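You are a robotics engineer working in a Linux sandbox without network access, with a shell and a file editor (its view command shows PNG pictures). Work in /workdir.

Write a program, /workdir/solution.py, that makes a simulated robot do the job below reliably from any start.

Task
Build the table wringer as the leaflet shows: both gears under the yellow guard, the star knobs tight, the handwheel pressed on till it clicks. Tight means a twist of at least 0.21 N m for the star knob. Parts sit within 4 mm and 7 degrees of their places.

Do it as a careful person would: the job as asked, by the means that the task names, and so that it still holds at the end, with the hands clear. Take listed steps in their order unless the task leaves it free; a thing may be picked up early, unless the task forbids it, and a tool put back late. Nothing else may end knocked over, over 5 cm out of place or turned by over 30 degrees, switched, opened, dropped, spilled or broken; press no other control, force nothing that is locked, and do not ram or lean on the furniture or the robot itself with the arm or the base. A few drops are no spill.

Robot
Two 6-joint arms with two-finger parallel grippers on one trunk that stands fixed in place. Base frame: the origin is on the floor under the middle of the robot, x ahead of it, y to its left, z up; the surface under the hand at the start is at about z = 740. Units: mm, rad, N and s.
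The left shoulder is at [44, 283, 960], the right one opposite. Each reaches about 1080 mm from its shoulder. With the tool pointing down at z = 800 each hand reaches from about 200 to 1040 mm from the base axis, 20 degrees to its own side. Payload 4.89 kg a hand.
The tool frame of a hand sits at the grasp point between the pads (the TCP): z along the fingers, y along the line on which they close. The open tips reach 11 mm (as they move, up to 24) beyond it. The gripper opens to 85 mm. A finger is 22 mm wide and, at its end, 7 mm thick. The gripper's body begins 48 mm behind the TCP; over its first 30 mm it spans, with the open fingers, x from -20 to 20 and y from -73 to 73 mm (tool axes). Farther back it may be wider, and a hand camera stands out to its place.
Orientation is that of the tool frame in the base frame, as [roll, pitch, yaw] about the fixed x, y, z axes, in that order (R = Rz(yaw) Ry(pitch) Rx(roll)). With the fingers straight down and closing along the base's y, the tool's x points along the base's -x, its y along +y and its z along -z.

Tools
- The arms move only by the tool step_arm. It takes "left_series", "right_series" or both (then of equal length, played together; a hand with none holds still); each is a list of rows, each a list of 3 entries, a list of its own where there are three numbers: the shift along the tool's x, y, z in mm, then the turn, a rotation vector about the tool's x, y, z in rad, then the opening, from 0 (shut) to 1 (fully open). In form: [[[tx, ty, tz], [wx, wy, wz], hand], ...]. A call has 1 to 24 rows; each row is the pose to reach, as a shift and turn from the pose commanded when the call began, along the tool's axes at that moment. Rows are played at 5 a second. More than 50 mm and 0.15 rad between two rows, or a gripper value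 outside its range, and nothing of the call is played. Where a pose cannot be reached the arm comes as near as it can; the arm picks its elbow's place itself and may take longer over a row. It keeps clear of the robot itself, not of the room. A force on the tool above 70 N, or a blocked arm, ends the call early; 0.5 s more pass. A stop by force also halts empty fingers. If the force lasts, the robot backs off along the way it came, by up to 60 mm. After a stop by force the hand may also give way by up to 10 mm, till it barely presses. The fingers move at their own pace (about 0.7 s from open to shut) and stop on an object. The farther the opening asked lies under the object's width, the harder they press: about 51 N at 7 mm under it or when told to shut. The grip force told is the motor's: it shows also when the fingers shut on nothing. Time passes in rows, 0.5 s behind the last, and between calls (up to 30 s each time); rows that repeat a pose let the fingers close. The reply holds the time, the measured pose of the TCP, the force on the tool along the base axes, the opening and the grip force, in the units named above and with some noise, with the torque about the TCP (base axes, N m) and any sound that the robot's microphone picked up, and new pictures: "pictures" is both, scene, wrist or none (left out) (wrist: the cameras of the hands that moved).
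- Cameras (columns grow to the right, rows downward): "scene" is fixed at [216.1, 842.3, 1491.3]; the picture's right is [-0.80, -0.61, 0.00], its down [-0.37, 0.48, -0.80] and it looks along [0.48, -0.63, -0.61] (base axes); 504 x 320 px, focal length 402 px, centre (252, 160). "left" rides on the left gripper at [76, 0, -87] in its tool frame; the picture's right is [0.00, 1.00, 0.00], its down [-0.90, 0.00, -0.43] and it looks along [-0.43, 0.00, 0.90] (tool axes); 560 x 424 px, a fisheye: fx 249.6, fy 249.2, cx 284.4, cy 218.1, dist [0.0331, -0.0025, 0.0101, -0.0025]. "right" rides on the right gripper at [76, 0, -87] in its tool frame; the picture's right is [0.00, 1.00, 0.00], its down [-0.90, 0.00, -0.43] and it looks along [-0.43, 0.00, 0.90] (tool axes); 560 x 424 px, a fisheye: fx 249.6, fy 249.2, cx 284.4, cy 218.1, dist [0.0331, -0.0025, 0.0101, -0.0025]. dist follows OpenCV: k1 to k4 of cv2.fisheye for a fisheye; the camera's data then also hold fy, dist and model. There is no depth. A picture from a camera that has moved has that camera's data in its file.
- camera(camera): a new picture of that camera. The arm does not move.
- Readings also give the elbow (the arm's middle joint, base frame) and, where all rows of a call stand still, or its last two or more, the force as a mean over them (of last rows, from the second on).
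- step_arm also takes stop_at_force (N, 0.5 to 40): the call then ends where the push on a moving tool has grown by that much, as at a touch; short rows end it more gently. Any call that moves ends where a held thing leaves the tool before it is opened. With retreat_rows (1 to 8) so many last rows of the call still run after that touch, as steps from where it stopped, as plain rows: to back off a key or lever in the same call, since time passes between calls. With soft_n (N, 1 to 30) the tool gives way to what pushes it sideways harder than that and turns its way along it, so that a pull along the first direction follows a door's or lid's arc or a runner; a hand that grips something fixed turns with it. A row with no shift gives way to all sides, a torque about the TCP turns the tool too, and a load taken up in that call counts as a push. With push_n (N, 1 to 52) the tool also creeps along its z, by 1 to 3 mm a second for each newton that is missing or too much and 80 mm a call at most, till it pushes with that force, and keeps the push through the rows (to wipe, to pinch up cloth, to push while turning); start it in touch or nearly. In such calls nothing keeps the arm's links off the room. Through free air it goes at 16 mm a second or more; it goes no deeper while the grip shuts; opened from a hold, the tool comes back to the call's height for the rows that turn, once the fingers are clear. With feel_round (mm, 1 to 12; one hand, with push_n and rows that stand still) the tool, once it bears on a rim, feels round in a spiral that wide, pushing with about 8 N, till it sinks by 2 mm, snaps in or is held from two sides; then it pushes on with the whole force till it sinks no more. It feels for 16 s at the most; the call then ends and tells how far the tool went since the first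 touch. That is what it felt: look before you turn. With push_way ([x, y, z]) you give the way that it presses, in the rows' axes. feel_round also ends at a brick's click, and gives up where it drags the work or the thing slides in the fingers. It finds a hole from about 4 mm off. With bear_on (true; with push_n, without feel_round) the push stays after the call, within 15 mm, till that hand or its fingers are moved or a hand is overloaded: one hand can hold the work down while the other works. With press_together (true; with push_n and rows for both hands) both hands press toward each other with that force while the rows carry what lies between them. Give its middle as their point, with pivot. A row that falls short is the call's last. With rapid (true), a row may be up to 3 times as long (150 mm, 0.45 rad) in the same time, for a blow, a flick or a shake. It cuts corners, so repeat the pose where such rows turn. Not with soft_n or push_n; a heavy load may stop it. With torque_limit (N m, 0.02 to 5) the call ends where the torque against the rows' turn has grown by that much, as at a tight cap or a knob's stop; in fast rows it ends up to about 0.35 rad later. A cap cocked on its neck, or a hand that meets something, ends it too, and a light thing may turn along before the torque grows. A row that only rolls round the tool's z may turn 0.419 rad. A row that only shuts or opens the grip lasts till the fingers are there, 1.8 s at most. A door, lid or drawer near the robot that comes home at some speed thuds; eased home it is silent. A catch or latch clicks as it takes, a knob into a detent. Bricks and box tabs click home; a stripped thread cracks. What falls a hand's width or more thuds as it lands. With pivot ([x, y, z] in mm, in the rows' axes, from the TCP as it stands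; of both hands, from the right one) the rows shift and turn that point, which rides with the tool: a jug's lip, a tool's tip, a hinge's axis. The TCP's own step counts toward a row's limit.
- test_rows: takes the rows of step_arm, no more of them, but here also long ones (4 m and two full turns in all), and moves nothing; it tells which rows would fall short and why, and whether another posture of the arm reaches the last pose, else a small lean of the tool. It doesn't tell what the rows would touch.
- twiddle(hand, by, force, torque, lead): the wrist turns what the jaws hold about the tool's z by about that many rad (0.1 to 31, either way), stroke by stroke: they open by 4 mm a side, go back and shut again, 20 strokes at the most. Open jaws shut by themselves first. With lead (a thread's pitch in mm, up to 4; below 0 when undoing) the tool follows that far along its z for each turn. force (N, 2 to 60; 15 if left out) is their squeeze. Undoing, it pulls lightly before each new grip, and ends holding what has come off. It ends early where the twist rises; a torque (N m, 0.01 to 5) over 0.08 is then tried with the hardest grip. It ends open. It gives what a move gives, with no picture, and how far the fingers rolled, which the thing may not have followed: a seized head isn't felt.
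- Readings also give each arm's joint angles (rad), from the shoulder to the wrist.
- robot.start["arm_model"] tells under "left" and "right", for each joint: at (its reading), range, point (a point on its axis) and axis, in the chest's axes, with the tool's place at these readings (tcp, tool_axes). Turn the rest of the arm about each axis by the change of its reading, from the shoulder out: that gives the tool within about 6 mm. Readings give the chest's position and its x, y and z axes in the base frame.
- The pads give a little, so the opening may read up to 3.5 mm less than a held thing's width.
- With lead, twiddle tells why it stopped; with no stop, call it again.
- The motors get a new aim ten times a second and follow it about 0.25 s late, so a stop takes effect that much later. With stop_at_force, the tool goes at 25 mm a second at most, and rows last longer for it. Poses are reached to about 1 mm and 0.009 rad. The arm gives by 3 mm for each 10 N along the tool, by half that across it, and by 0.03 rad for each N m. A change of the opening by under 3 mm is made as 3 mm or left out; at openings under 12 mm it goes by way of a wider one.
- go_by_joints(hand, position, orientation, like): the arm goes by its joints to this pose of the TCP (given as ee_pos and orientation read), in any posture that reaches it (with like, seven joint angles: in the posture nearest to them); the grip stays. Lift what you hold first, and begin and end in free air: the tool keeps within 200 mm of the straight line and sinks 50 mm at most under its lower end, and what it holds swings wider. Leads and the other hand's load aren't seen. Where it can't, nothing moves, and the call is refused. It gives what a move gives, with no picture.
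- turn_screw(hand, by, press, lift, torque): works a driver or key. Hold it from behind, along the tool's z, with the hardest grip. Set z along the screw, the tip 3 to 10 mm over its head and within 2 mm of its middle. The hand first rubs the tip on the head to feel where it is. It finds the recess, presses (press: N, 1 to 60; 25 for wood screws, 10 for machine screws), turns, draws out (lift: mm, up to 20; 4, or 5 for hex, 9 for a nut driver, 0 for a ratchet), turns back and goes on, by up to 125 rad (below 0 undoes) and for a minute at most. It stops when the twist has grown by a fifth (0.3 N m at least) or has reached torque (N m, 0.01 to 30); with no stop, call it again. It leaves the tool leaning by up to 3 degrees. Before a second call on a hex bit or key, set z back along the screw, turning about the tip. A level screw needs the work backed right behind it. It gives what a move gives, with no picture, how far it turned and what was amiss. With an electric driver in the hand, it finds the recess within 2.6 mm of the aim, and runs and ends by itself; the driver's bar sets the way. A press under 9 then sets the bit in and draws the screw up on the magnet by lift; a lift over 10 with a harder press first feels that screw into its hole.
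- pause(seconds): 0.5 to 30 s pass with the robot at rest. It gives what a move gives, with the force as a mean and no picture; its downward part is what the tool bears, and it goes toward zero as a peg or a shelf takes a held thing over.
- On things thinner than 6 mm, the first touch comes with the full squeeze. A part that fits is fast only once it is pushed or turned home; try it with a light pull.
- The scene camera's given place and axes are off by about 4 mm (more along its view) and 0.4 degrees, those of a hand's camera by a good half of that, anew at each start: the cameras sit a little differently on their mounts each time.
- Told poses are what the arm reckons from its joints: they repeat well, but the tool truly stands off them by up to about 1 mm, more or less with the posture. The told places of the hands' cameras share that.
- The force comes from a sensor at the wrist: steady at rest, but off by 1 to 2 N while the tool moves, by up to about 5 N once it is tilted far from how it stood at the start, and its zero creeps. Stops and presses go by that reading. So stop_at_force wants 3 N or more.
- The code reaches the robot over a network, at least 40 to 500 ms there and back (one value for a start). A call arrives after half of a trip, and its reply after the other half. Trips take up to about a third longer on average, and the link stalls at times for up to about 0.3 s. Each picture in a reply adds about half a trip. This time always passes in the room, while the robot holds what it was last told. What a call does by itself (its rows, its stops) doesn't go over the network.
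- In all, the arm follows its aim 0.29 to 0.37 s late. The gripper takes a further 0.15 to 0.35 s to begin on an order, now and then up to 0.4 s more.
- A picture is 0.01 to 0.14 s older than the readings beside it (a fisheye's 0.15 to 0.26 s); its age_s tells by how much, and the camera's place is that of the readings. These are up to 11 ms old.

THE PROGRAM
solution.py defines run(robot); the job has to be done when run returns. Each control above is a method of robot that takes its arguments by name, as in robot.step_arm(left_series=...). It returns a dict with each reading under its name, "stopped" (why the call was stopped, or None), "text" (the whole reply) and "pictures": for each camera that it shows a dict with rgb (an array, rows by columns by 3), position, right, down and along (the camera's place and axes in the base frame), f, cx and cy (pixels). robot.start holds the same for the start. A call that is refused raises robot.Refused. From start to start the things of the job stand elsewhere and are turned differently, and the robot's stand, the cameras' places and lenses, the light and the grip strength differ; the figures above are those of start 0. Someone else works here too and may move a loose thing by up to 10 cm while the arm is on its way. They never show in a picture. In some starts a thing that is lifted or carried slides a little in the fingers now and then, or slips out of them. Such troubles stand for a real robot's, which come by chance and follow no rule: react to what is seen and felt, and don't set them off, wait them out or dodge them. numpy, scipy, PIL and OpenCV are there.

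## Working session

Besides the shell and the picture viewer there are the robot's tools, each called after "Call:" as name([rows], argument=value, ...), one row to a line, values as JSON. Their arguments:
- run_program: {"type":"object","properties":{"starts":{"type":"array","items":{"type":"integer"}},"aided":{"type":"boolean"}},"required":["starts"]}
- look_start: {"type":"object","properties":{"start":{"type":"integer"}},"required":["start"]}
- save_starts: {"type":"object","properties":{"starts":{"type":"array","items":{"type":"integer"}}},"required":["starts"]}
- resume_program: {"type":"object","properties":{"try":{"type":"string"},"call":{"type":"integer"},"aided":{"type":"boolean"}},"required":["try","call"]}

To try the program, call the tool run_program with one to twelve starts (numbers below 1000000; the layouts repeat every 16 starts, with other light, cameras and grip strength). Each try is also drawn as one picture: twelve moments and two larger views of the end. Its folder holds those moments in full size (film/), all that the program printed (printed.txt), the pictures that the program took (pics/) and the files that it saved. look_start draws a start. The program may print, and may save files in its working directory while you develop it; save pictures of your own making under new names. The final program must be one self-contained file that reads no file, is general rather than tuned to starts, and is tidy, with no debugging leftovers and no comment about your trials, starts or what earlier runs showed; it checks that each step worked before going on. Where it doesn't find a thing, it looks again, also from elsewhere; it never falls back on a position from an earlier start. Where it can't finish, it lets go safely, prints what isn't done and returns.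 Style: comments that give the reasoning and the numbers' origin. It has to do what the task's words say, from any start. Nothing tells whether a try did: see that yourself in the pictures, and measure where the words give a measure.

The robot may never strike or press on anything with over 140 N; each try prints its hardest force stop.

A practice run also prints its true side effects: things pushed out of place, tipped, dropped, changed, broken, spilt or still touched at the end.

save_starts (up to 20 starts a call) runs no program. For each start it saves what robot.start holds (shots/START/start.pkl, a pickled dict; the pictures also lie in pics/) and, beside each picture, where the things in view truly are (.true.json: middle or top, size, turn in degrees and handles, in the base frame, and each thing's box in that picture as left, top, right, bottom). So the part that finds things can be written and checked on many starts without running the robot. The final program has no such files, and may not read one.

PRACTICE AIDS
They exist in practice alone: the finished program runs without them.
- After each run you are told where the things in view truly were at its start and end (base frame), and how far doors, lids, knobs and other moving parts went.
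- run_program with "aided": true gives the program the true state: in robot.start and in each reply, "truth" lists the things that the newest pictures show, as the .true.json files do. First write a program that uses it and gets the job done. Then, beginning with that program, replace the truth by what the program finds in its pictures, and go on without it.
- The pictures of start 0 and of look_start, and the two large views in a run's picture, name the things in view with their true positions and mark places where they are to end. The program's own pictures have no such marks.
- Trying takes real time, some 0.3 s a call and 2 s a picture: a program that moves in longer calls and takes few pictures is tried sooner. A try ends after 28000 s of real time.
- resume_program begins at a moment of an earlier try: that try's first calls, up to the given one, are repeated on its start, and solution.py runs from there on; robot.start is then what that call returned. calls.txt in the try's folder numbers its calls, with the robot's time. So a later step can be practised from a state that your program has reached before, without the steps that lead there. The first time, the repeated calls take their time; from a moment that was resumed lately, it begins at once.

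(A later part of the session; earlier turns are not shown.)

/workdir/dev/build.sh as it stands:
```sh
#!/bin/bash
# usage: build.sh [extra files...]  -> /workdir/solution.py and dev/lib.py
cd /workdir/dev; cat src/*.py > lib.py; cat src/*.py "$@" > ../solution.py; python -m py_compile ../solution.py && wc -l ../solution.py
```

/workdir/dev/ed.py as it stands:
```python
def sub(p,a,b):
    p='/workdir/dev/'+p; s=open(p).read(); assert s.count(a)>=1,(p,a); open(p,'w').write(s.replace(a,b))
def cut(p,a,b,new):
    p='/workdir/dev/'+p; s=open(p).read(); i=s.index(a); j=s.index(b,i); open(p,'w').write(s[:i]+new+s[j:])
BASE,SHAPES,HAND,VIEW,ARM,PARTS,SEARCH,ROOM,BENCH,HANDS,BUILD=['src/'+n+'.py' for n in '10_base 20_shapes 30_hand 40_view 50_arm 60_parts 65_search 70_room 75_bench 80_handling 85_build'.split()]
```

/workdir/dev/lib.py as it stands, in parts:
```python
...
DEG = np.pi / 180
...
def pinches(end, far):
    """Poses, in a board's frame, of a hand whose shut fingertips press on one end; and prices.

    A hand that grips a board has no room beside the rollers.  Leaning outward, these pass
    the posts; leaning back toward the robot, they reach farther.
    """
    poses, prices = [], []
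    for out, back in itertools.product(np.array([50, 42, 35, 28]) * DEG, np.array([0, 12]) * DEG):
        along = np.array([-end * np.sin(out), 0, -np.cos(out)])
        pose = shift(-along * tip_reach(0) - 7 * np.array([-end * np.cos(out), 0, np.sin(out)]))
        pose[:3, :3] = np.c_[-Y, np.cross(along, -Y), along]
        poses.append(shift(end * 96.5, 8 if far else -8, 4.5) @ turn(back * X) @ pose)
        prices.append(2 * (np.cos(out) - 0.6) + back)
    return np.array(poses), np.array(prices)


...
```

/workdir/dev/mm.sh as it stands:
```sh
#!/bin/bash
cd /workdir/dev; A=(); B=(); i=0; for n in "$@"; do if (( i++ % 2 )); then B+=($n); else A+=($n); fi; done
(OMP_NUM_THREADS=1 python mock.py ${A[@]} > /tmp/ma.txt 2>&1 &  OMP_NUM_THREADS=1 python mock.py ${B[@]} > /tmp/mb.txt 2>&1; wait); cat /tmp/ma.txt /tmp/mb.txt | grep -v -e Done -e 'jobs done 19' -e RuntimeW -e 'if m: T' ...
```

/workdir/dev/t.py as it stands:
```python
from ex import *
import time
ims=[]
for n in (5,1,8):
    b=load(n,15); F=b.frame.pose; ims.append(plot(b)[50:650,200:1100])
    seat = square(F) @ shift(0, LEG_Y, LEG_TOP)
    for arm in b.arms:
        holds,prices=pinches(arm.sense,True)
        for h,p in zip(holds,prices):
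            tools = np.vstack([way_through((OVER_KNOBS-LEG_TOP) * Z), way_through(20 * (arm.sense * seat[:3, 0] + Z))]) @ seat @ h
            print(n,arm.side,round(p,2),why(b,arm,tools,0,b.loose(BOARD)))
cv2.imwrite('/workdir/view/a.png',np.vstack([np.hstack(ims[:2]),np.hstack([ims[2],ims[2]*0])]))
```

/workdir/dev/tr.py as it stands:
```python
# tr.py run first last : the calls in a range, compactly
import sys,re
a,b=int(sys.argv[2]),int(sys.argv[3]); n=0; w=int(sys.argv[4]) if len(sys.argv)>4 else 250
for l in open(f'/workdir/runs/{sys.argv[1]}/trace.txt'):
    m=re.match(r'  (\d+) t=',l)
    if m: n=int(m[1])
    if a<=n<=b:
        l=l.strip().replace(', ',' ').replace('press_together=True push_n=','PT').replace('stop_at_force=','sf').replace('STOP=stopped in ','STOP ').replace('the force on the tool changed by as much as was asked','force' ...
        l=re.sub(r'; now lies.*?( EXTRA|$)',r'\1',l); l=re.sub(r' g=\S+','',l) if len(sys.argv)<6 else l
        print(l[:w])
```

```bash
cd /workdir/dev; ./build.sh dbg.py; python t.py 2>&1 | head -60
```

```text
1971 ../solution.py
5 left 0.09 unreachable
5 left 0.3 ([(3.5, 'star knob', [6.0, -55.0, -63.0, 8.0]), (11.7, 'top bar', [6.0, -55.0, -63.0, 8.0])], 'elbow 0.50')
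5 left 0.29 unreachable
5 left 0.5 ([(0.1, 'star knob', [6.0, -55.0, -63.0, 8.0]), (10.7, 'top bar', [6.0, -48.0, -54.0, 8.0])], 'elbow 0.49')
5 left 0.44 unreachable
5 left 0.65 ([(1.0, 'star knob', [6.0, -55.0, -63.0, 8.0]), (10.3, 'top bar', [6.0, -48.0, -54.0, 8.0])], 'elbow 0.46')
5 left 0.57 unreachable
5 left 0.78 ([(-7.9, 'star knob', [7.0, -28.0, -84.0, 14.0]), (7.6, 'frame', [7.0, -28.0, -84.0, 14.0])], 'elbow 0.41')
5 right 0.09 unreachable
5 right 0.3 ([(11.7, 'top bar', [6.0, 55.0, -63.0, 8.0]), (13.6, 'frame', [5.0, 6.0, 18.0, 6.0])], 'elbow 0.35')
5 right 0.29 unreachable
5 right 0.5 ([(10.7, 'top bar', [6.0, 48.0, -54.0, 8.0]), (13.1, 'frame', [6.0, 40.0, -44.0, 8.0])], 'elbow 0.28')
5 right 0.44 unreachable
5 right 0.65 ([(10.3, 'top bar', [6.0, 48.0, -54.0, 8.0]), (12.7, 'frame', [6.0, 40.0, -44.0, 8.0])], 'elbow 0.16')
5 right 0.57 unreachable
5 right 0.78 unreachable
1 left 0.09 unreachable
1 left 0.3 ([(8.5, 'star knob', [6.0, -55.0, -63.0, 8.0]), (11.7, 'top bar', [6.0, -55.0, -63.0, 8.0])], 'elbow 0.36')
1 left 0.29 unreachable
1 left 0.5 ([(1.2, 'star knob', [6.0, -55.0, -63.0, 8.0]), (10.7, 'top bar', [6.0, -48.0, -54.0, 8.0])], 'elbow 0.33')
1 left 0.44 unreachable
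1 left 0.65 ([(-2.5, 'star knob', [6.0, -55.0, -63.0, 8.0]), (10.3, 'top bar', [6.0, -48.0, -54.0, 8.0])], 'elbow 0.28')
1 left 0.57 unreachable
1 left 0.78 ([(-2.5, 'star knob', [7.0, -28.0, -84.0, 14.0]), (7.6, 'frame', [7.0, -28.0, -84.0, 14.0])], 'elbow 0.17')
1 right 0.09 unreachable
1 right 0.3 ([(11.7, 'top bar', [6.0, 55.0, -63.0, 8.0]), (13.6, 'frame', [5.0, 6.0, 18.0, 6.0])], 'elbow 0.26')
1 right 0.29 unreachable
1 right 0.5 ([(10.7, 'top bar', [6.0, 48.0, -54.0, 8.0]), (13.1, 'frame', [6.0, 40.0, -44.0, 8.0])], 'elbow 0.18')
1 right 0.44 unreachable
1 right 0.65 unreachable
1 right 0.57 unreachable
1 right 0.78 unreachable
8 left 0.09 unreachable
8 left 0.3 ([(6.7, 'star knob', [6.0, -55.0, -63.0, 8.0]), (11.7, 'top bar', [6.0, -55.0, -63.0, 8.0])], 'elbow 0.48')
8 left 0.29 unreachable
8 left 0.5 ([(2.4, 'star knob', [6.0, -55.0, -63.0, 8.0]), (10.7, 'top bar', [6.0, -48.0, -54.0, 8.0])], 'elbow 0.46')
8 left 0.44 unreachable
8 left 0.65 ([(-1.1, 'star knob', [6.0, -55.0, -63.0, 8.0]), (10.3, 'top bar', [6.0, -48.0, -54.0, 8.0])], 'elbow 0.42')
8 left 0.57 unreachable
8 left 0.78 ([(-3.8, 'star knob', [7.0, -28.0, -84.0, 14.0]), (7.6, 'frame', [7.0, -28.0, -84.0, 14.0])], 'elbow 0.35')
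8 right 0.09 unreachable
8 right 0.3 ([(11.7, 'top bar', [6.0, 55.0, -63.0, 8.0]), (13.6, 'frame', [5.0, 6.0, 18.0, 6.0])], 'elbow 0.40')
8 right 0.29 unreachable
8 right 0.5 ([(10.7, 'top bar', [6.0, 48.0, -54.0, 8.0]), (13.1, 'frame', [6.0, 40.0, -44.0, 8.0])], 'elbow 0.36')
8 right 0.44 unreachable
8 right 0.65 ([(10.3, 'top bar', [6.0, 48.0, -54.0, 8.0]), (12.7, 'frame', [6.0, 40.0, -44.0, 8.0])], 'elbow 0.28')
8 right 0.57 unreachable
8 right 0.78 ([(7.8, 'star knob', [80.0, 6.0, -101.0, 20.0]), (8.0, 'top bar', [9.0, 11.0, -59.0, 11.0])], 'elbow 0.12')
```

```bash
cd /workdir/dev; cat > e.py <<'EOF'
from ed import *
sub(BUILD,"np.array([50, 42, 35, 28]) * DEG, np.array([0, 12]) * DEG","np.array([56, 50, 42, 35]) * DEG, np.array([0, 7, 12, 17]) * DEG")
sub(BUILD,"prices.append(2 * (np.cos(out) - 0.6) + back)","prices.append(abs(out - 50 * DEG) + 2 * back)")
EOF
python e.py; ./build.sh dbg.py; python t.py 2>&1 | grep -v unreach | head -70
```

```text
1971 ../solution.py
5 left 0.35 ([(12.7, 'star knob', [12.0, -8.0, -20.0, 7.0]), (13.8, 'frame', [5.0, 6.0, 18.0, 6.0])], 'elbow 0.33')
5 left 0.52 ([(9.2, 'star knob', [6.0, -40.0, -44.0, 8.0]), (13.7, 'frame', [5.0, -6.0, 18.0, 6.0])], 'elbow 0.50')
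5 left 0.7 ([(5.5, 'star knob', [6.0, -40.0, -44.0, 8.0]), (11.5, 'top bar', [6.0, -48.0, -54.0, 8.0])], 'elbow 0.61')
5 left 0.24 ([(9.8, 'star knob', [6.0, -55.0, -63.0, 8.0]), (13.8, 'frame', [5.0, -6.0, 18.0, 6.0])], 'elbow 0.31')
5 left 0.42 ([(3.5, 'star knob', [6.0, -55.0, -63.0, 8.0]), (11.7, 'top bar', [6.0, -55.0, -63.0, 8.0])], 'elbow 0.50')
5 left 0.59 ([(-0.9, 'star knob', [6.0, -48.0, -54.0, 8.0]), (4.6, 'top bar', [6.0, -55.0, -63.0, 8.0])], 'elbow 0.63')
5 left 0.38 ([(8.1, 'star knob', [6.0, -55.0, -63.0, 8.0]), (13.6, 'frame', [5.0, -6.0, 18.0, 6.0])], 'elbow 0.25')
5 left 0.56 ([(0.1, 'star knob', [6.0, -55.0, -63.0, 8.0]), (10.7, 'top bar', [6.0, -48.0, -54.0, 8.0])], 'elbow 0.49')
5 left 0.73 ([(-7.5, 'star knob', [6.0, -55.0, -63.0, 8.0]), (3.2, 'top bar', [6.0, -55.0, -63.0, 8.0])], 'elbow 0.64')
5 left 0.51 ([(7.9, 'star knob', [7.0, -28.0, -84.0, 14.0]), (13.4, 'frame', [5.0, -6.0, 18.0, 6.0])], 'elbow 0.13')
5 left 0.68 ([(1.0, 'star knob', [6.0, -55.0, -63.0, 8.0]), (10.3, 'top bar', [6.0, -48.0, -54.0, 8.0])], 'elbow 0.46')
5 left 0.86 ([(-6.6, 'star knob', [6.0, -55.0, -63.0, 8.0]), (3.0, 'top bar', [6.0, -48.0, -54.0, 8.0])], 'elbow 0.63')
5 right 0.35 ([(13.8, 'frame', [5.0, -6.0, 18.0, 6.0]), (21.0, 'top bar', [12.0, 8.0, -20.0, 7.0])], 'elbow 0.13')
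5 right 0.52 ([(13.7, 'frame', [5.0, 6.0, 18.0, 6.0]), (16.4, 'top bar', [6.0, 48.0, -54.0, 8.0])], 'elbow 0.37')
5 right 0.7 ([(11.5, 'top bar', [6.0, 48.0, -54.0, 8.0]), (13.5, 'frame', [5.0, 6.0, 18.0, 6.0])], 'elbow 0.49')
5 right 0.42 ([(11.7, 'top bar', [6.0, 55.0, -63.0, 8.0]), (13.6, 'frame', [5.0, 6.0, 18.0, 6.0])], 'elbow 0.35')
5 right 0.59 ([(4.6, 'top bar', [6.0, 55.0, -63.0, 8.0]), (8.2, 'frame', [6.0, 48.0, -54.0, 8.0])], 'elbow 0.50')
5 right 0.56 ([(10.7, 'top bar', [6.0, 48.0, -54.0, 8.0]), (13.1, 'frame', [6.0, 40.0, -44.0, 8.0])], 'elbow 0.28')
5 right 0.73 ([(3.2, 'top bar', [6.0, 55.0, -63.0, 8.0]), (5.2, 'frame', [6.0, 55.0, -63.0, 8.0])], 'elbow 0.48')
5 right 0.68 ([(10.3, 'top bar', [6.0, 48.0, -54.0, 8.0]), (12.7, 'frame', [6.0, 40.0, -44.0, 8.0])], 'elbow 0.16')
5 right 0.86 ([(3.0, 'top bar', [6.0, 48.0, -54.0, 8.0]), (6.2, 'frame', [6.0, 55.0, -63.0, 8.0])], 'elbow 0.44')
1 left 0.52 ([(13.7, 'frame', [5.0, -6.0, 18.0, 6.0]), (14.2, 'star knob', [6.0, -55.0, -63.0, 8.0])], 'elbow 0.37')
1 left 0.7 ([(7.8, 'star knob', [6.0, -55.0, -63.0, 8.0]), (11.5, 'top bar', [6.0, -48.0, -54.0, 8.0])], 'elbow 0.51')
1 left 0.42 ([(8.5, 'star knob', [6.0, -55.0, -63.0, 8.0]), (11.7, 'top bar', [6.0, -55.0, -63.0, 8.0])], 'elbow 0.36')
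1 left 0.59 ([(2.3, 'star knob', [6.0, -55.0, -63.0, 8.0]), (4.6, 'top bar', [6.0, -55.0, -63.0, 8.0])], 'elbow 0.52')
1 left 0.56 ([(1.2, 'star knob', [6.0, -55.0, -63.0, 8.0]), (10.7, 'top bar', [6.0, -48.0, -54.0, 8.0])], 'elbow 0.33')
1 left 0.73 ([(-5.8, 'star knob', [6.0, -55.0, -63.0, 8.0]), (3.2, 'top bar', [6.0, -55.0, -63.0, 8.0])], 'elbow 0.52')
1 left 0.68 ([(-2.5, 'star knob', [6.0, -55.0, -63.0, 8.0]), (10.3, 'top bar', [6.0, -48.0, -54.0, 8.0])], 'elbow 0.28')
1 left 0.86 ([(-7.2, 'star knob', [6.0, -55.0, -63.0, 8.0]), (3.0, 'top bar', [6.0, -48.0, -54.0, 8.0])], 'elbow 0.51')
1 right 0.52 ([(13.7, 'frame', [5.0, 6.0, 18.0, 6.0]), (16.4, 'top bar', [6.0, 48.0, -54.0, 8.0])], 'elbow 0.28')
1 right 0.7 ([(11.5, 'top bar', [6.0, 48.0, -54.0, 8.0]), (13.5, 'frame', [5.0, 6.0, 18.0, 6.0])], 'elbow 0.44')
1 right 0.42 ([(11.7, 'top bar', [6.0, 55.0, -63.0, 8.0]), (13.6, 'frame', [5.0, 6.0, 18.0, 6.0])], 'elbow 0.26')
1 right 0.59 ([(4.6, 'top bar', [6.0, 55.0, -63.0, 8.0]), (8.2, 'frame', [6.0, 48.0, -54.0, 8.0])], 'elbow 0.45')
1 right 0.56 ([(10.7, 'top bar', [6.0, 48.0, -54.0, 8.0]), (13.1, 'frame', [6.0, 40.0, -44.0, 8.0])], 'elbow 0.18')
1 right 0.73 ([(3.2, 'top bar', [6.0, 55.0, -63.0, 8.0]), (5.2, 'frame', [6.0, 55.0, -63.0, 8.0])], 'elbow 0.44')
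1 right 0.86 ([(3.0, 'top bar', [6.0, 48.0, -54.0, 8.0]), (6.2, 'frame', [6.0, 55.0, -63.0, 8.0])], 'elbow 0.40')
8 left 0.35 ([(13.8, 'frame', [5.0, 6.0, 18.0, 6.0]), (17.2, 'star knob', [12.0, -8.0, -20.0, 7.0])], 'elbow 0.32')
8 left 0.52 ([(11.2, 'star knob', [6.0, -55.0, -63.0, 8.0]), (13.7, 'frame', [5.0, -6.0, 18.0, 6.0])], 'elbow 0.48')
8 left 0.7 ([(5.8, 'star knob', [6.0, -55.0, -63.0, 8.0]), (11.5, 'top bar', [6.0, -48.0, -54.0, 8.0])], 'elbow 0.60')
8 left 0.24 ([(13.8, 'frame', [5.0, -6.0, 18.0, 6.0]), (14.3, 'star knob', [6.0, -55.0, -63.0, 8.0])], 'elbow 0.28')
8 left 0.42 ([(6.7, 'star knob', [6.0, -55.0, -63.0, 8.0]), (11.7, 'top bar', [6.0, -55.0, -63.0, 8.0])], 'elbow 0.48')
8 left 0.59 ([(-0.2, 'star knob', [6.0, -55.0, -63.0, 8.0]), (4.6, 'top bar', [6.0, -55.0, -63.0, 8.0])], 'elbow 0.61')
8 left 0.38 ([(10.4, 'star knob', [6.0, -55.0, -63.0, 8.0]), (13.6, 'frame', [5.0, -6.0, 18.0, 6.0])], 'elbow 0.19')
8 left 0.56 ([(2.4, 'star knob', [6.0, -55.0, -63.0, 8.0]), (10.7, 'top bar', [6.0, -48.0, -54.0, 8.0])], 'elbow 0.46')
8 left 0.73 ([(-5.4, 'star knob', [6.0, -55.0, -63.0, 8.0]), (3.2, 'top bar', [6.0, -55.0, -63.0, 8.0])], 'elbow 0.61')
8 left 0.68 ([(-1.1, 'star knob', [6.0, -55.0, -63.0, 8.0]), (10.3, 'top bar', [6.0, -48.0, -54.0, 8.0])], 'elbow 0.42')
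8 left 0.86 ([(-7.5, 'star knob', [6.0, -55.0, -63.0, 8.0]), (3.0, 'top bar', [6.0, -48.0, -54.0, 8.0])], 'elbow 0.60')
8 right 0.35 ([(13.8, 'frame', [5.0, -6.0, 18.0, 6.0]), (21.0, 'top bar', [12.0, 8.0, -20.0, 7.0])], 'elbow 0.22')
8 right 0.52 ([(13.7, 'frame', [5.0, 6.0, 18.0, 6.0]), (16.4, 'top bar', [6.0, 48.0, -54.0, 8.0])], 'elbow 0.42')
8 right 0.7 ([(11.5, 'top bar', [6.0, 48.0, -54.0, 8.0]), (13.5, 'frame', [5.0, 6.0, 18.0, 6.0])], 'elbow 0.54')
8 right 0.24 ([(13.8, 'frame', [5.0, 6.0, 18.0, 6.0]), (18.9, 'top bar', [6.0, 48.0, -54.0, 8.0])], 'elbow 0.14')
8 right 0.42 ([(11.7, 'top bar', [6.0, 55.0, -63.0, 8.0]), (13.6, 'frame', [5.0, 6.0, 18.0, 6.0])], 'elbow 0.40')
8 right 0.59 ([(4.6, 'top bar', [6.0, 55.0, -63.0, 8.0]), (8.2, 'frame', [6.0, 48.0, -54.0, 8.0])], 'elbow 0.54')
8 right 0.56 ([(10.7, 'top bar', [6.0, 48.0, -54.0, 8.0]), (13.1, 'frame', [6.0, 40.0, -44.0, 8.0])], 'elbow 0.36')
8 right 0.73 ([(3.2, 'top bar', [6.0, 55.0, -63.0, 8.0]), (5.2, 'frame', [6.0, 55.0, -63.0, 8.0])], 'elbow 0.53')
8 right 0.68 ([(10.3, 'top bar', [6.0, 48.0, -54.0, 8.0]), (12.7, 'frame', [6.0, 40.0, -44.0, 8.0])], 'elbow 0.28')
8 right 0.86 ([(3.0, 'top bar', [6.0, 48.0, -54.0, 8.0]), (6.2, 'frame', [6.0, 55.0, -63.0, 8.0])], 'elbow 0.50')
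```

```bash
cd /workdir/dev; ./mm.sh 5 1 8 2
```

```text
5  STATION [986.7, -80.8, -99.0] -> [910.0, 75.0, -90.0] clear ['black block', 'bronze block', 'drip pan', 'spring', 'spring'] 45s t=602.6
     drip:l2.7/10 blac:r0.2/10 bron:l1.9/20d-36 spri:l1.2/20 spri:l1.4/20 bron:l4.0/50d20 bron:l4.3/30d66 drip:l3.6/20 crea:l0.1/23 blue:l0.2/15 blac:l1.5/30 blac:r1.6/20 spri:l1.6/10 spri:r2.0/20 guar:l1.3/10 top :l1.2/30 knob:l2.3/20 knob:l3.4/30 boar:r6.6/10 boar:r2.1/10 hand:r1.6/50
8  STATION [961.3, -139.9, -85.0] -> [910.0, 25.0, -90.0] clear ['star knob'] 45s t=578.8
     knob:l1.4/20 bron:l4.1/10d66 bron:l5.2/20d-36 bron:r4.1/20d66 drip:l6.7/10 drip:l3.9/30 crea:l0.1/23 blue:l0.5/15 blac:r2.3/40 blac:r1.2/20 spri:l1.6/10 spri:l2.9/30 guar:l1.4/20 top :l1.6/30 knob:l2.6/20 knob:r3.0/30 boar:r5.6/10 boar:r2.1/10 hand:r1.6/50
1  STATION [948.6, 72.1, -84.0] -> [920.0, 75.0, -90.0] clear [] 44s t=542.8
     bron:l4.0/10d66 bron:l4.0/50d20 drip:l3.7/20 drip:l2.7/20 crea:l0.6/23 blue:l0.5/15 blac:r1.4/10 blac:l1.2/20 blac:r1.2/20 spri:l1.6/10 spri:l2.6/30 guar:l1.5/20 top :l1.5/30 knob:l2.4/20 knob:l3.8/30 boar:r8.0/20 boar:r2.4/30 hand:r1.6/50
2  STATION [861.3, -60.1, 85.0] -> [840.0, 50.0, 90.0] clear [] 49s t=537.0
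     bron:l4.4/30d66 bron:l4.2/0d66 drip:l2.6/10 crea:l0.5/22 blue:l0.1/8 blac:r1.1/10 blac:r1.7/30 spri:r1.7/0 spri:l1.6/10 guar:r1.1/30 top :l0.8/10 knob:l2.3/20 knob:l1.8/0 boar:r5.1/20 boar:r3.1/10 hand:r2.1/50
```

Call:
run_program(starts=[13,0,2,5], aided=true)

```text
start 13: the program ran to its end; ended at 742 s after 323 calls; force stops 0; side effects: none; picture: runs/028_start13/film.png
truly, at the start (base frame, mm): wringer frame middle [851.0, -24.0, 827.0], turned -87.0 degrees; drip pan middle [938.0, 333.0, 748.0], turned -14.0 degrees; bronze bearing block middle [829.0, 245.0, 750.0], turned 141.0 degrees; black pressure block middle [784.0, -543.0, 754.0], turned -157.0 degrees; red spring middle [687.0, 231.0, 750.0], turned -79.0 degrees; bronze bearing block middle [1015.0, -16.0, 750.0], turned -122.0 degrees; black pressure block middle [723.0, -444.0, 754.0], turned 1.0 degrees; red spring middle [619.0, 224.0, 750.0], turned -4.0 degrees; cream roller middle [695.0, -7.0, 766.0], turned -1.0 degrees; blue roller middle [632.0, 7.0, 766.0], turned -1.0 degrees; feed board middle [937.0, -295.0, 756.0], turned 3.0 degrees; feed board middle [941.0, -385.0, 756.0], turned 3.0 degrees; yellow gear guard middle [972.0, 160.0, 784.0], turned -6.0 degrees; top bar middle [828.0, 489.0, 746.0], turned -161.0 degrees; star knob middle [769.0, 209.0, 749.0], turned 135.0 degrees; star knob middle [641.0, 531.0, 749.0], turned 71.0 degrees
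truly, at the end (base frame, mm): wringer frame middle [824.0, 12.0, 827.0], turned -91.0 degrees; drip pan middle [824.0, 0.0, 765.0], turned -91.0 degrees; bronze bearing block middle [826.0, 113.0, 786.0], turned 89.0 degrees; black pressure block middle [825.0, 112.0, 863.0], turned -91.0 degrees; bronze bearing block middle [822.0, -118.0, 786.0], turned -91.0 degrees; cream roller middle [824.0, -6.0, 804.0], turned -1.0 degrees; blue roller middle [824.0, 8.0, 840.0], turned -1.0 degrees; feed board middle [937.0, -295.0, 756.0], turned 3.0 degrees; feed board middle [941.0, -385.0, 756.0], turned 3.0 degrees; yellow gear guard middle [825.0, 138.0, 822.0], turned -90.0 degrees; top bar middle [823.0, -2.0, 896.0], turned 89.0 degrees; star knob middle [769.0, 209.0, 749.0], turned 135.0 degrees; star knob middle [847.0, 112.0, 917.0], turned -61.0 degrees; red handwheel middle [699.0, -280.0, 793.0], turned 179.0 degrees; wheel stand middle [697.0, -267.0, 752.0], turned -91.0 degrees
Trouble: the hand was stopped at the star knob: stopped in row 8 (left hand): the held thing left the tool; the commanded pose is now the measured one
Trouble: no grip brings a star knob to its place
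Trouble: no grip brings a star knob to its place
Trouble: no grip brings a star knob to its place
Trouble: no grip brings a star knob to its place
Not done: star knob call 322
jobs done 13 of 19

start 0: the program ran to its end; ended at 558 s after 300 calls; force stops 0; side effects: none; picture: runs/028_start0/film.png
truly, at the start (base frame, mm): wringer frame middle [876.0, 39.0, 827.0], turned -100.0 degrees; drip pan middle [845.0, 375.0, 748.0], turned 0.0 degrees; bronze bearing block middle [936.0, 238.0, 750.0], turned -153.0 degrees; black pressure block middle [608.0, -162.0, 754.0], turned -177.0 degrees; red spring middle [883.0, 270.0, 750.0], turned 54.0 degrees; bronze bearing block middle [650.0, 353.0, 750.0], turned -89.0 degrees; black pressure block middle [654.0, -281.0, 754.0], turned -84.0 degrees; red spring middle [682.0, 399.0, 750.0], turned 148.0 degrees; cream roller middle [701.0, 6.0, 766.0], turned 1.0 degrees; blue roller middle [637.0, 19.0, 766.0], turned 1.0 degrees; feed board middle [885.0, -272.0, 756.0], turned 13.0 degrees; feed board middle [906.0, -360.0, 756.0], turned 13.0 degrees; yellow gear guard middle [1034.0, 342.0, 784.0], turned -46.0 degrees; top bar middle [814.0, 554.0, 746.0], turned 109.0 degrees; star knob middle [648.0, 205.0, 749.0], turned -12.0 degrees; star knob middle [814.0, 261.0, 749.0], turned 115.0 degrees
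truly, at the end (base frame, mm): wringer frame middle [841.0, 40.0, 827.0], turned -92.0 degrees; drip pan middle [841.0, 24.0, 762.0], turned 88.0 degrees; bronze bearing block middle [837.0, -90.0, 786.0], turned -91.0 degrees; black pressure block middle [843.0, 139.0, 863.0], turned -92.0 degrees; red spring middle [842.0, 139.0, 878.0], turned 54.0 degrees; bronze bearing block middle [843.0, 140.0, 786.0], turned -92.0 degrees; cream roller middle [841.0, 22.0, 804.0], turned -2.0 degrees; blue roller middle [840.0, 37.0, 840.0], turned -2.0 degrees; feed board middle [885.0, -272.0, 756.0], turned 13.0 degrees; feed board middle [906.0, -360.0, 756.0], turned 13.0 degrees; yellow gear guard middle [844.0, 166.0, 822.0], turned -92.0 degrees; top bar middle [840.0, 25.0, 896.0], turned -91.0 degrees; star knob middle [648.0, 205.0, 749.0], turned -12.0 degrees; star knob middle [814.0, 261.0, 749.0], turned 115.0 degrees; red handwheel middle [703.0, -208.0, 793.0], turned -179.0 degrees
Trouble: the top bar slipped out of the hand
Trouble: no top bar was found
Trouble: no grip brings a top bar to its place
Trouble: no grip brings a top bar to its place
Trouble: no grip brings a top bar to its place
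Not done: top bar call 299
jobs done 12 of 19

start 2: the program ran to its end; ended at 1003 s after 478 calls; force stops 0; side effects: none; picture: runs/028_start2/film.png
truly, at the start (base frame, mm): wringer frame middle [860.0, -75.0, 827.0], turned 85.0 degrees; drip pan middle [969.0, 273.0, 748.0], turned 159.0 degrees; bronze bearing block middle [775.0, 238.0, 750.0], turned 34.0 degrees; black pressure block middle [810.0, -477.0, 754.0], turned -162.0 degrees; red spring middle [648.0, 188.0, 750.0], turned -172.0 degrees; bronze bearing block middle [1042.0, 161.0, 750.0], turned -121.0 degrees; black pressure block middle [749.0, -344.0, 754.0], turned -146.0 degrees; red spring middle [725.0, 234.0, 750.0], turned -38.0 degrees; cream roller middle [717.0, -6.0, 766.0], turned 5.0 degrees; blue roller middle [652.0, 1.0, 766.0], turned 5.0 degrees; feed board middle [896.0, -314.0, 756.0], turned -3.0 degrees; feed board middle [892.0, -404.0, 756.0], turned -3.0 degrees; yellow gear guard middle [712.0, 309.0, 784.0], turned 24.0 degrees; top bar middle [935.0, 474.0, 746.0], turned 0.0 degrees; star knob middle [800.0, 310.0, 749.0], turned 77.0 degrees; star knob middle [655.0, 384.0, 749.0], turned -43.0 degrees
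truly, at the end (base frame, mm): wringer frame middle [836.0, 33.0, 827.0], turned 88.0 degrees; drip pan middle [837.0, 52.0, 765.0], turned -93.0 degrees; bronze bearing block middle [841.0, 163.0, 786.0], turned 88.0 degrees; black pressure block middle [841.0, 163.0, 863.0], turned -92.0 degrees; cream roller middle [836.0, 50.0, 804.0], turned -2.0 degrees; blue roller middle [837.0, 36.0, 840.0], turned -2.0 degrees; feed board middle [896.0, -314.0, 756.0], turned -2.0 degrees; feed board middle [741.0, 28.0, 760.0], turned 67.0 degrees; yellow gear guard middle [831.0, -94.0, 822.0], turned 88.0 degrees; top bar middle [836.0, 48.0, 896.0], turned -92.0 degrees; star knob middle [863.0, 162.0, 911.0], turned 101.0 degrees; star knob middle [811.0, -66.0, 911.0], turned -35.0 degrees; red handwheel middle [683.0, -230.0, 793.0], turned 176.0 degrees; wheel stand middle [682.0, -217.0, 752.0], turned -94.0 degrees
Trouble: the fingers missed the bronze block
Trouble: the blue roller slipped out of the hand
Trouble: the spring slipped out of the hand
Trouble: the feed board fell from between the hands
Trouble: no grip brings a feed board to its place
Trouble: no grip brings a feed board to its place
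Trouble: no grip brings a feed board to its place
Trouble: no grip brings a feed board to its place
Not done: far feed board call 477
jobs done 15 of 19

start 5: the program ran to its end; ended at 392 s after 161 calls; force stops 0; side effects: none; picture: runs/028_start5/film.png
truly, at the start (base frame, mm): wringer frame middle [989.0, -66.0, 827.0], turned -99.0 degrees; drip pan middle [969.0, 232.0, 748.0], turned 18.0 degrees; bronze bearing block middle [850.0, -30.0, 750.0], turned 38.0 degrees; black pressure block middle [846.0, -152.0, 754.0], turned 94.0 degrees; red spring middle [862.0, 120.0, 750.0], turned -12.0 degrees; bronze bearing block middle [725.0, 402.0, 750.0], turned 169.0 degrees; black pressure block middle [733.0, -419.0, 754.0], turned 34.0 degrees; red spring middle [957.0, 124.0, 750.0], turned -35.0 degrees; cream roller middle [765.0, -4.0, 766.0], turned -11.0 degrees; blue roller middle [704.0, 21.0, 766.0], turned -11.0 degrees; feed board middle [957.0, -347.0, 756.0], turned -9.0 degrees; feed board middle [943.0, -436.0, 756.0], turned -9.0 degrees; yellow gear guard middle [804.0, 453.0, 784.0], turned 109.0 degrees; top bar middle [915.0, 360.0, 746.0], turned -4.0 degrees; star knob middle [693.0, 214.0, 749.0], turned 23.0 degrees; star knob middle [668.0, 408.0, 749.0], turned -34.0 degrees
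truly, at the end (base frame, mm): wringer frame middle [989.0, -66.0, 827.0], turned -99.0 degrees; drip pan middle [969.0, 232.0, 748.0], turned 18.0 degrees; bronze bearing block middle [850.0, -30.0, 750.0], turned 38.0 degrees; black pressure block middle [846.0, -152.0, 754.0], turned 94.0 degrees; red spring middle [862.0, 120.0, 750.0], turned -12.0 degrees; bronze bearing block middle [725.0, 402.0, 750.0], turned 169.0 degrees; black pressure block middle [733.0, -419.0, 754.0], turned 34.0 degrees; red spring middle [957.0, 124.0, 750.0], turned -35.0 degrees; cream roller middle [765.0, -4.0, 766.0], turned -11.0 degrees; blue roller middle [704.0, 21.0, 766.0], turned -11.0 degrees; feed board middle [957.0, -347.0, 756.0], turned -9.0 degrees; feed board middle [943.0, -436.0, 756.0], turned -9.0 degrees; yellow gear guard middle [804.0, 453.0, 784.0], turned 109.0 degrees; top bar middle [915.0, 360.0, 746.0], turned -4.0 degrees; star knob middle [693.0, 214.0, 749.0], turned 23.0 degrees; star knob middle [668.0, 408.0, 749.0], turned -34.0 degrees
Trouble: no frame was found
Trouble: no frame was found
Trouble: no frame was found
Trouble: no frame was found
Trouble: no frame was found
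Not done: finding the parts call 160
jobs done 0 of 19
```

```bash
cd /workdir/dev; for r in 028_start13 028_start0 028_start2 028_start5; do echo == $r; grep -v '^  [0-9]' ../runs/$r/trace.txt | grep -e JOB -e TROUBLE -e TRUTH -e SLIDE | cut -c1-170; done
```

```text
== 028_start13
JOB 0 finding the parts call 0 t 0 cpu 0
JOB 1 placing the frame call 63 t 138.4 cpu 40
JOB 2 bronze block call 75 t 175.6 cpu 42
 SLIDE bronze block True [0.4, -0.9, -1.2, 0.0, 0.0, -0.1]
 TRUTH bronze bearing block [-0.47  0.18  0.  ] tilt 0
JOB 3 bronze block call 90 t 204.6 cpu 44
 SLIDE bronze block True [-0.6, -0.4, -0.5, 0.1, 0.1, 0.1]
 TRUTH bronze bearing block [-0.27 -0.04  0.01] tilt 0
JOB 4 drip pan call 118 t 262.3 cpu 49
 SLIDE drip pan True [0.7, -0.3, 1.7, -0.1, -0.9, 0.0]
 TRUTH drip pan [-2.46 -0.5   3.25] tilt 2
JOB 5 cream roller call 134 t 298.6 cpu 54
 SLIDE cream roller True [1.3, -0.4, 0.3, 4.0, -4.5, 1.4]
 TRUTH cream roller [ 0.51 -0.06 -1.21] tilt 90
JOB 6 blue roller call 149 t 336.5 cpu 54
 SLIDE blue roller True [0.0, -0.8, -1.1, 0.1, -0.1, -0.0]
 TRUTH blue roller [ 2.45  0.56 -0.8 ] tilt 90
JOB 7 black block call 164 t 366.2 cpu 55
 SLIDE black block True [-1.0, 0.1, -2.2, -0.2, 0.4, 0.0]
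 TRUTH black pressure block [ 0.48 -0.14 -0.01] tilt 1
JOB 8 black block call 180 t 399.4 cpu 57
 SLIDE black block True [0.3, -0.6, -0.8, -0.0, -0.0, 0.5]
 TRUTH black pressure block [ 0.37  0.96 -0.13] tilt 1
JOB 9 spring call 194 t 426.2 cpu 58
 SLIDE spring True [0.2, 0.1, -0.1, -0.1, -0.1, -0.3]
 TRUTH red spring [ 0.21 -0.58  0.23] tilt 2
JOB 10 spring call 209 t 456.9 cpu 64
 SLIDE spring True [1.2, 0.7, -0.4, 0.4, -0.4, -0.3]
 TRUTH red spring [ 0.58 -2.16  0.37] tilt 4
JOB 11 guard call 225 t 491.6 cpu 67
 SLIDE guard True [2.1, -0.3, -0.7, 0.1, 0.4, -0.2]
 TRUTH yellow gear guard [ 0.14 -0.98 -0.45] tilt 0
JOB 12 top bar call 241 t 530.8 cpu 68
 SLIDE top bar True [0.1, -0.6, 0.9, -0.3, -0.2, -0.3]
 TRUTH top bar [-0.65 -1.12  0.11] tilt 0
JOB 13 star knob call 256 t 559.3 cpu 69
 SLIDE star knob True [2.5, 0.4, -3.2, 0.1, -0.1, -0.3]
TROUBLE the hand was stopped at the star knob: stopped in row 8 (left hand): the held thing left the tool; the commanded pose is now the measured one
TROUBLE no grip brings a star knob to its place
TROUBLE no grip brings a star knob to its place
TROUBLE no grip brings a star knob to its place
TROUBLE no grip brings a star knob to its place
== 028_start0
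JOB 0 finding the parts call 0 t 0 cpu 0
JOB 1 placing the frame call 46 t 99.3 cpu 31
JOB 2 bronze block call 58 t 125.7 cpu 36
 SLIDE bronze block True [0.7, -0.5, -2.2, 0.0, -0.2, 0.4]
 TRUTH bronze bearing block [-0.6  -0.15 -0.17] tilt 0
JOB 3 bronze block call 73 t 154.9 cpu 38
 SLIDE bronze block True [0.3, 0.3, -2.4, -0.5, 0.2, -0.1]
 TRUTH bronze bearing block [-0.74 -1.2  -0.26] tilt 0
JOB 4 drip pan call 88 t 186.9 cpu 43
 SLIDE drip pan True [1.1, -0.3, -0.7, -0.0, -0.2, 0.2]
 TRUTH drip pan [ 0.3   0.73 -0.36] tilt 0
JOB 5 cream roller call 103 t 215.5 cpu 47
 SLIDE cream roller True [0.6, -0.1, -0.4, -0.2, -0.1, 0.0]
 TRUTH cream roller [ 0.07  0.02 -1.12] tilt 90
JOB 6 blue roller call 118 t 242.9 cpu 48
 SLIDE blue roller True [0.1, 0.4, -0.6, -0.2, 0.3, 0.2]
 TRUTH blue roller [-0.01  0.61 -1.11] tilt 90
JOB 7 black block call 132 t 263.6 cpu 48
 SLIDE black block True [1.4, -0.8, -6.2, -0.7, 0.6, 0.6]
 TRUTH black pressure block [-1.71 -0.38 -0.53] tilt 2
JOB 8 black block call 147 t 290.7 cpu 49
 SLIDE black block True [-0.3, -0.5, -1.1, 0.2, -0.3, 0.4]
 TRUTH black pressure block [0.41 0.3  0.05] tilt 0
JOB 9 spring call 162 t 313.8 cpu 50
 SLIDE spring True [0.7, 0.5, -1.4, -0.0, -0.1, 0.3]
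 TRUTH red spring [-0.06 -1.4  -1.12] tilt 2
JOB 10 spring call 177 t 339.4 cpu 55
 SLIDE spring True [2.2, -1.2, -3.3, -0.2, -0.8, -0.1]
 TRUTH red spring [ 0.75 -0.5  -0.68] tilt 2
JOB 11 guard call 193 t 366.8 cpu 58
 SLIDE guard True [-0.2, 0.5, 0.1, 0.2, -0.0, -0.1]
 TRUTH yellow gear guard [-1.07  1.42 -0.56] tilt 0
JOB 12 top bar call 207 t 390.3 cpu 58
TROUBLE the top bar slipped out of the hand
TROUBLE no top bar was found
TROUBLE no grip brings a top bar to its place
TROUBLE no grip brings a top bar to its place
TROUBLE no grip brings a top bar to its place
== 028_start2
JOB 0 finding the parts call 0 t 0 cpu 0
JOB 1 placing the frame call 45 t 100.3 cpu 30
JOB 2 bronze block call 57 t 135.2 cpu 33
TROUBLE the fingers missed the bronze block
 SLIDE bronze block True [-0.2, 0.0, -0.8, -0.0, 0.0, -0.0]
 TRUTH bronze bearing block [-0.14 -1.01 -0.07] tilt 0
JOB 3 bronze block call 94 t 204.1 cpu 40
 SLIDE bronze block True [-0.4, -0.3, -2.4, 0.1, 0.1, -0.2]
 TRUTH bronze bearing block [-0.07  0.12  0.01] tilt 0
JOB 4 drip pan call 108 t 226.9 cpu 42
 SLIDE drip pan True [-0.1, 0.2, 0.8, -0.0, 0.2, -0.4]
 TRUTH drip pan [5.26 0.02 3.2 ] tilt 2
JOB 5 cream roller call 125 t 269.4 cpu 47
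 SLIDE cream roller True [0.4, -0.4, -1.8, 0.1, -0.1, -0.1]
 TRUTH cream roller [-1.13 -0.44 -0.96] tilt 90
JOB 6 blue roller call 140 t 297.9 cpu 49
TROUBLE the blue roller slipped out of the hand
 SLIDE blue roller True [0.0, 0.4, -0.7, 0.0, -0.2, 0.1]
 TRUTH blue roller [-1.19 -0.15 -0.91] tilt 90
JOB 7 black block call 176 t 369.1 cpu 53
 SLIDE black block True [0.1, -0.9, -5.5, -0.5, 0.1, -0.2]
 TRUTH black pressure block [ 1.    0.66 -0.13] tilt 3
JOB 8 black block call 192 t 399.0 cpu 54
 SLIDE black block True [-0.2, -0.4, -1.9, -0.2, 0.3, -0.4]
 TRUTH black pressure block [ 0.69  0.48 -0.25] tilt 2
JOB 9 spring call 207 t 423.8 cpu 55
TROUBLE the spring slipped out of the hand
 SLIDE spring True [1.4, -0.4, -1.0, 0.1, -0.3, 0.2]
 TRUTH red spring [0.62 2.49 0.52] tilt 4
JOB 10 spring call 240 t 487.5 cpu 68
 SLIDE spring True [0.7, -0.2, 0.0, -0.0, -0.2, 0.2]
 TRUTH red spring [-0.15  2.36  0.19] tilt 3
JOB 11 guard call 255 t 513.4 cpu 71
 SLIDE guard True [0.3, 0.4, -1.2, 0.1, 0.2, -0.0]
 TRUTH yellow gear guard [-0.97  0.92 -0.42] tilt 0
JOB 12 top bar call 271 t 546.4 cpu 72
 SLIDE top bar True [-0.1, 0.2, 0.3, 0.1, -0.3, -0.1]
 TRUTH top bar [0.49 0.21 0.2 ] tilt 0
JOB 13 star knob call 287 t 574.7 cpu 74
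 SLIDE star knob True [1.1, 0.5, -0.1, 0.1, -0.2, -0.2]
 TRUTH star knob [ 1.05 -0.86 -0.14] tilt 0
JOB 14 star knob call 345 t 710.8 cpu 76
 SLIDE star knob True [0.1, -0.3, 0.0, -0.2, -0.1, 0.1]
 TRUTH star knob [-0.4  -0.62 -0.23] tilt 0
JOB 15 far feed board call 410 t 862.9 cpu 78
TROUBLE the feed board fell from between the hands
TROUBLE no grip brings a feed board to its place
TROUBLE no grip brings a feed board to its place
TROUBLE no grip brings a feed board to its place
TROUBLE no grip brings a feed board to its place
== 028_start5
JOB 0 finding the parts call 0 t 0 cpu 0
TROUBLE no frame was found
TROUBLE no frame was found
TROUBLE no frame was found
TROUBLE no frame was found
TROUBLE no frame was found
```

View /workdir/runs/028_start2/film.png

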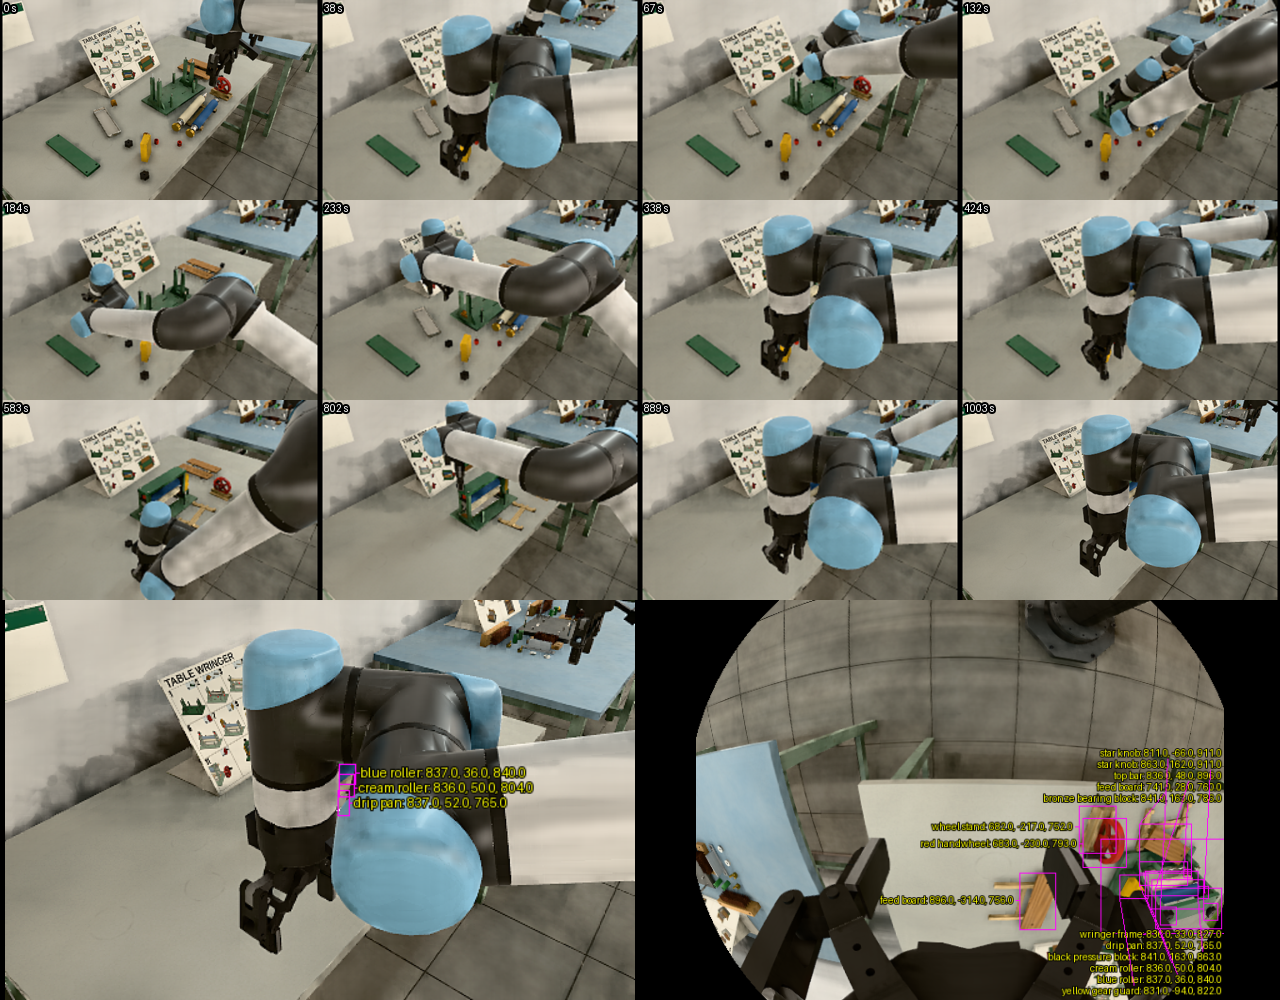

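```bash
cd /workdir/dev; echo START0; python tr.py 028_start0 207 235 230; echo START2; python tr.py 028_start2 57 75 200;  python tr.py 028_start2 140 150 200; python tr.py 028_start2 207 218 200
```

```text
START0
208 t=395.2 travel<take l20 p=[843.6 401.7 850.1] f=[0.0 -0.9 0.9] o=68.8
209 t=398.6 travel<take l14 p=[819.0 539.7 827.7] f=[-0.1 -0.5 0.4] o=68.8
FIT take top bar [210] 0.98 d=[1.6 0.3 0.4 -0.0 -0.0 0.1]
211 t=399.8 take<take l2 p=[815.9 547.4 788.6] f=[0.1 -0.2 0.4] o=68.8
212 t=401.4 take<take l2 sf10 p=[814.1 552.0 764.2] f=[-0.5 0.3 0.4] o=68.8
213 t=403.5 grip<take l1 p=[814.0 552.0 764.4] f=[-0.9 -0.9 0.0] o=58.0
214 t=404.5 take<take l2 p=[813.9 551.5 804.0] f=[0.4 0.5 -5.3] o=58.0
215 t=409.5 travel<bring_over l20 p=[851.7 346.6 906.2] f=[0.1 -0.7 -4.4] o=58.0
216 t=414.2 travel<bring_over l20 p=[811.7 137.6 1021.0] f=[0.5 -0.6 -3.4] o=58.0
217 t=417.2 travel<bring_over l12 p=[767.9 29.6 953.6] f=[0.4 -0.2 -2.9] o=58.0
FIT sight_load top bar [218] 0.96 d=[0.5 -0.2 0.3 -0.0 -0.2 0.1]
FIT measure frame [218] 0.77 d=[-0.4 2.0 -0.0 -0.0 -0.0 0.1]
219 t=418.9 slide_in<enter l4 p=[839.8 27.2 953.3] f=[-0.4 -0.9 -3.2] o=58.0
220 t=419.8 slide_in<enter l1 p=[839.6 27.1 948.3] f=[0.5 -0.4 -3.2] o=58.0
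221 t=421.2 slide_in<enter l4 sf10 p=[837.7 26.8 934.7] f=[0.4 -0.9 1.2] o=47.6 STOP row 3 (left hand): the held thing left the tool; is now the measured one
TROUBLE the top bar slipped out of the hand
222 t=422.3 grip<let_go l1 p=[837.7 26.9 934.7] f=[0.1 -0.5 1.2] o=59.6
223 t=423.7 let_go<free_hands l4 p=[838.3 38.2 998.5] f=[0.3 -0.4 0.7] o=59.6
224 t=427.4 travel<park l15 p=[519.6 499.9 1040.0] f=[0.8 -0.1 0.4] o=59.6
225 t=430.0 travel<views_from l8 p=[830.8 478.9 1028.9] f=[-0.3 -0.8 0.4] o=85.1
227 t=432.8 travel<views_from l9 p=[789.7 170.1 1030.7] f=[0.0 -0.4 0.4] o=85.1
229 t=435.7 travel<park l11 p=[520.2 500.5 1038.8] f=[-0.1 -0.1 0.2] o=85.1
230 t=438.1 travel<views_from r8 p=[830.1 -478.6 1028.8] f=[0.0 -0.5 0.6] o=85.1
232 t=440.9 travel<views_from r9 p=[789.4 -170.9 1031.9] f=[0.5 -0.8 0.5] o=85.1
234 t=446.2 travel<park r11 p=[519.7 -500.2 1039.1] f=[0.6 -0.8 0.1] o=85.1
235 t=448.3 travel<views_from l3 p=[638.9 560.5 1030.8] f=[0.1 0.1 0.7] o=85.1
START2
58 t=140.1 travel<park r14 p=[520.6 -501.5 1037.7] f=[-0.4 0.5 0.1] o=33.3
59 t=143.6 travel<take l9 p=[1000.6 184.7 826.3] f=[-0.5 1.8 0.5] o=33.6
FIT take bronze block [60] 0.78 d=[0.7 -0.4 -0.0 -0.0 0.0 0.0]
61 t=145.1 take<take l3 p=[1018.9 174.7 789.1] f=[-0.5 2.5 0.3] o=33.6
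62 t=146.8 take<take l2 sf10 p=[1029.0 168.3 769.7] f=[-0.1 2.1 0.4] o=33.6
63 t=148.1 grip<take l1 p=[1029.0 168.4 769.8] f=[-0.4 2.7 0.5] o=15.7
64 t=149.3 grip<take l1 p=[1029.0 168.4 769.9] f=[0.2 2.1 0.5] o=34.7
65 t=150.8 take<take l4 p=[1002.7 185.3 824.0] f=[0.0 2.7 -0.3] o=34.7
TROUBLE the fingers missed the bronze block
66 t=154.8 travel<park l16 p=[518.3 499.7 1038.4] f=[1.0 0.1 0.3] o=34.7
67 t=157.2 travel<views_from l8 p=[829.8 478.3 1027.4] f=[0.5 -0.4 0.1] o=85.1
69 t=159.9 travel<views_from l9 p=[790.8 169.7 1031.5] f=[0.9 0.0 -0.9] o=85.1
71 t=163.0 travel<park l11 p=[521.0 501.4 1039.5] f=[0.6 0.3 -0.2] o=85.1
72 t=165.4 travel<views_from r8 p=[830.5 -479.8 1029.0] f=[-1.3 0.0 0.1] o=85.1
74 t=168.1 travel<views_from r9 p=[790.8 -169.6 1029.4] f=[-0.2 0.0 -0.6] o=85.1
141 t=302.8 travel<take l20 p=[695.4 0.7 850.7] f=[1.2 1.0 0.5] o=48.0
142 t=304.9 travel<take l7 p=[652.8 -10.2 845.2] f=[0.7 0.4 -0.4] o=48.0
FIT take blue roller [143] 0.82 d=[-0.6 -1.6 -0.0 0.0 0.0 -0.4]
144 t=306.4 take<take l3 p=[652.1 -11.0 804.1] f=[0.7 0.4 0.3] o=48.0
145 t=308.1 take<take l2 sf10 p=[652.7 -10.2 780.1] f=[0.1 -0.2 0.2] o=48.0
146 t=310.1 grip<take l1 p=[652.7 -10.2 780.1] f=[0.2 0.0 0.5] o=35.5
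147 t=311.7 take<take l3 p=[652.4 -10.4 820.2] f=[0.2 0.1 0.0] o=28.0 STOP row 3 (left hand): the held thing left the tool; is now the measured one
TROUBLE the blue roller slipped out of the hand
148 t=312.8 grip<let_go l1 p=[652.4 -10.4 820.2] f=[0.6 0.4 0.0] o=40.0
149 t=314.3 let_go<free_hands l4 p=[652.3 -10.2 885.5] f=[0.3 -0.4 -0.2] o=40.0
150 t=318.0 travel<park l15 p=[520.7 500.6 1039.3] f=[0.6 -0.3 -0.5] o=40.0
208 t=431.3 travel<take r7 p=[648.8 186.7 833.8] f=[-0.3 0.3 0.2] o=28.0
FIT take spring [209] 0.75 d=[-0.1 -0.4 0.0 -0.0 -0.0 0.1]
210 t=433.0 take<take r3 p=[648.8 186.6 794.2] f=[-0.6 0.2 0.5] o=28.0
211 t=434.7 take<take r2 sf10 p=[648.8 186.6 768.1] f=[-1.1 -0.1 0.2] o=28.0
212 t=436.4 grip<take r1 p=[648.8 186.6 768.1] f=[-0.7 -0.1 0.5] o=17.9
213 t=437.7 take<take r3 p=[648.8 186.5 808.4] f=[-0.6 0.7 -0.8] o=17.9
214 t=439.7 travel<bring_over r14 p=[750.8 72.1 895.3] f=[-1.0 0.0 0.0] o=9.9 STOP row 7 (right hand): the held thing left the tool; is now the measured one EXTRA={'heard': 'thud'}
TROUBLE the spring slipped out of the hand
215 t=441.0 grip<let_go r1 p=[750.9 72.3 894.9] f=[-0.7 0.4 0.1] o=22.1
216 t=442.5 let_go<free_hands r4 p=[750.6 71.3 960.6] f=[-0.4 0.3 -1.1] o=22.1
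217 t=446.6 travel<park r17 p=[519.8 -499.9 1039.6] f=[-0.3 0.3 0.2] o=22.1
218 t=449.2 travel<views_from l8 p=[830.4 481.0 1028.5] f=[0.8 0.5 -0.4] o=84.8
```

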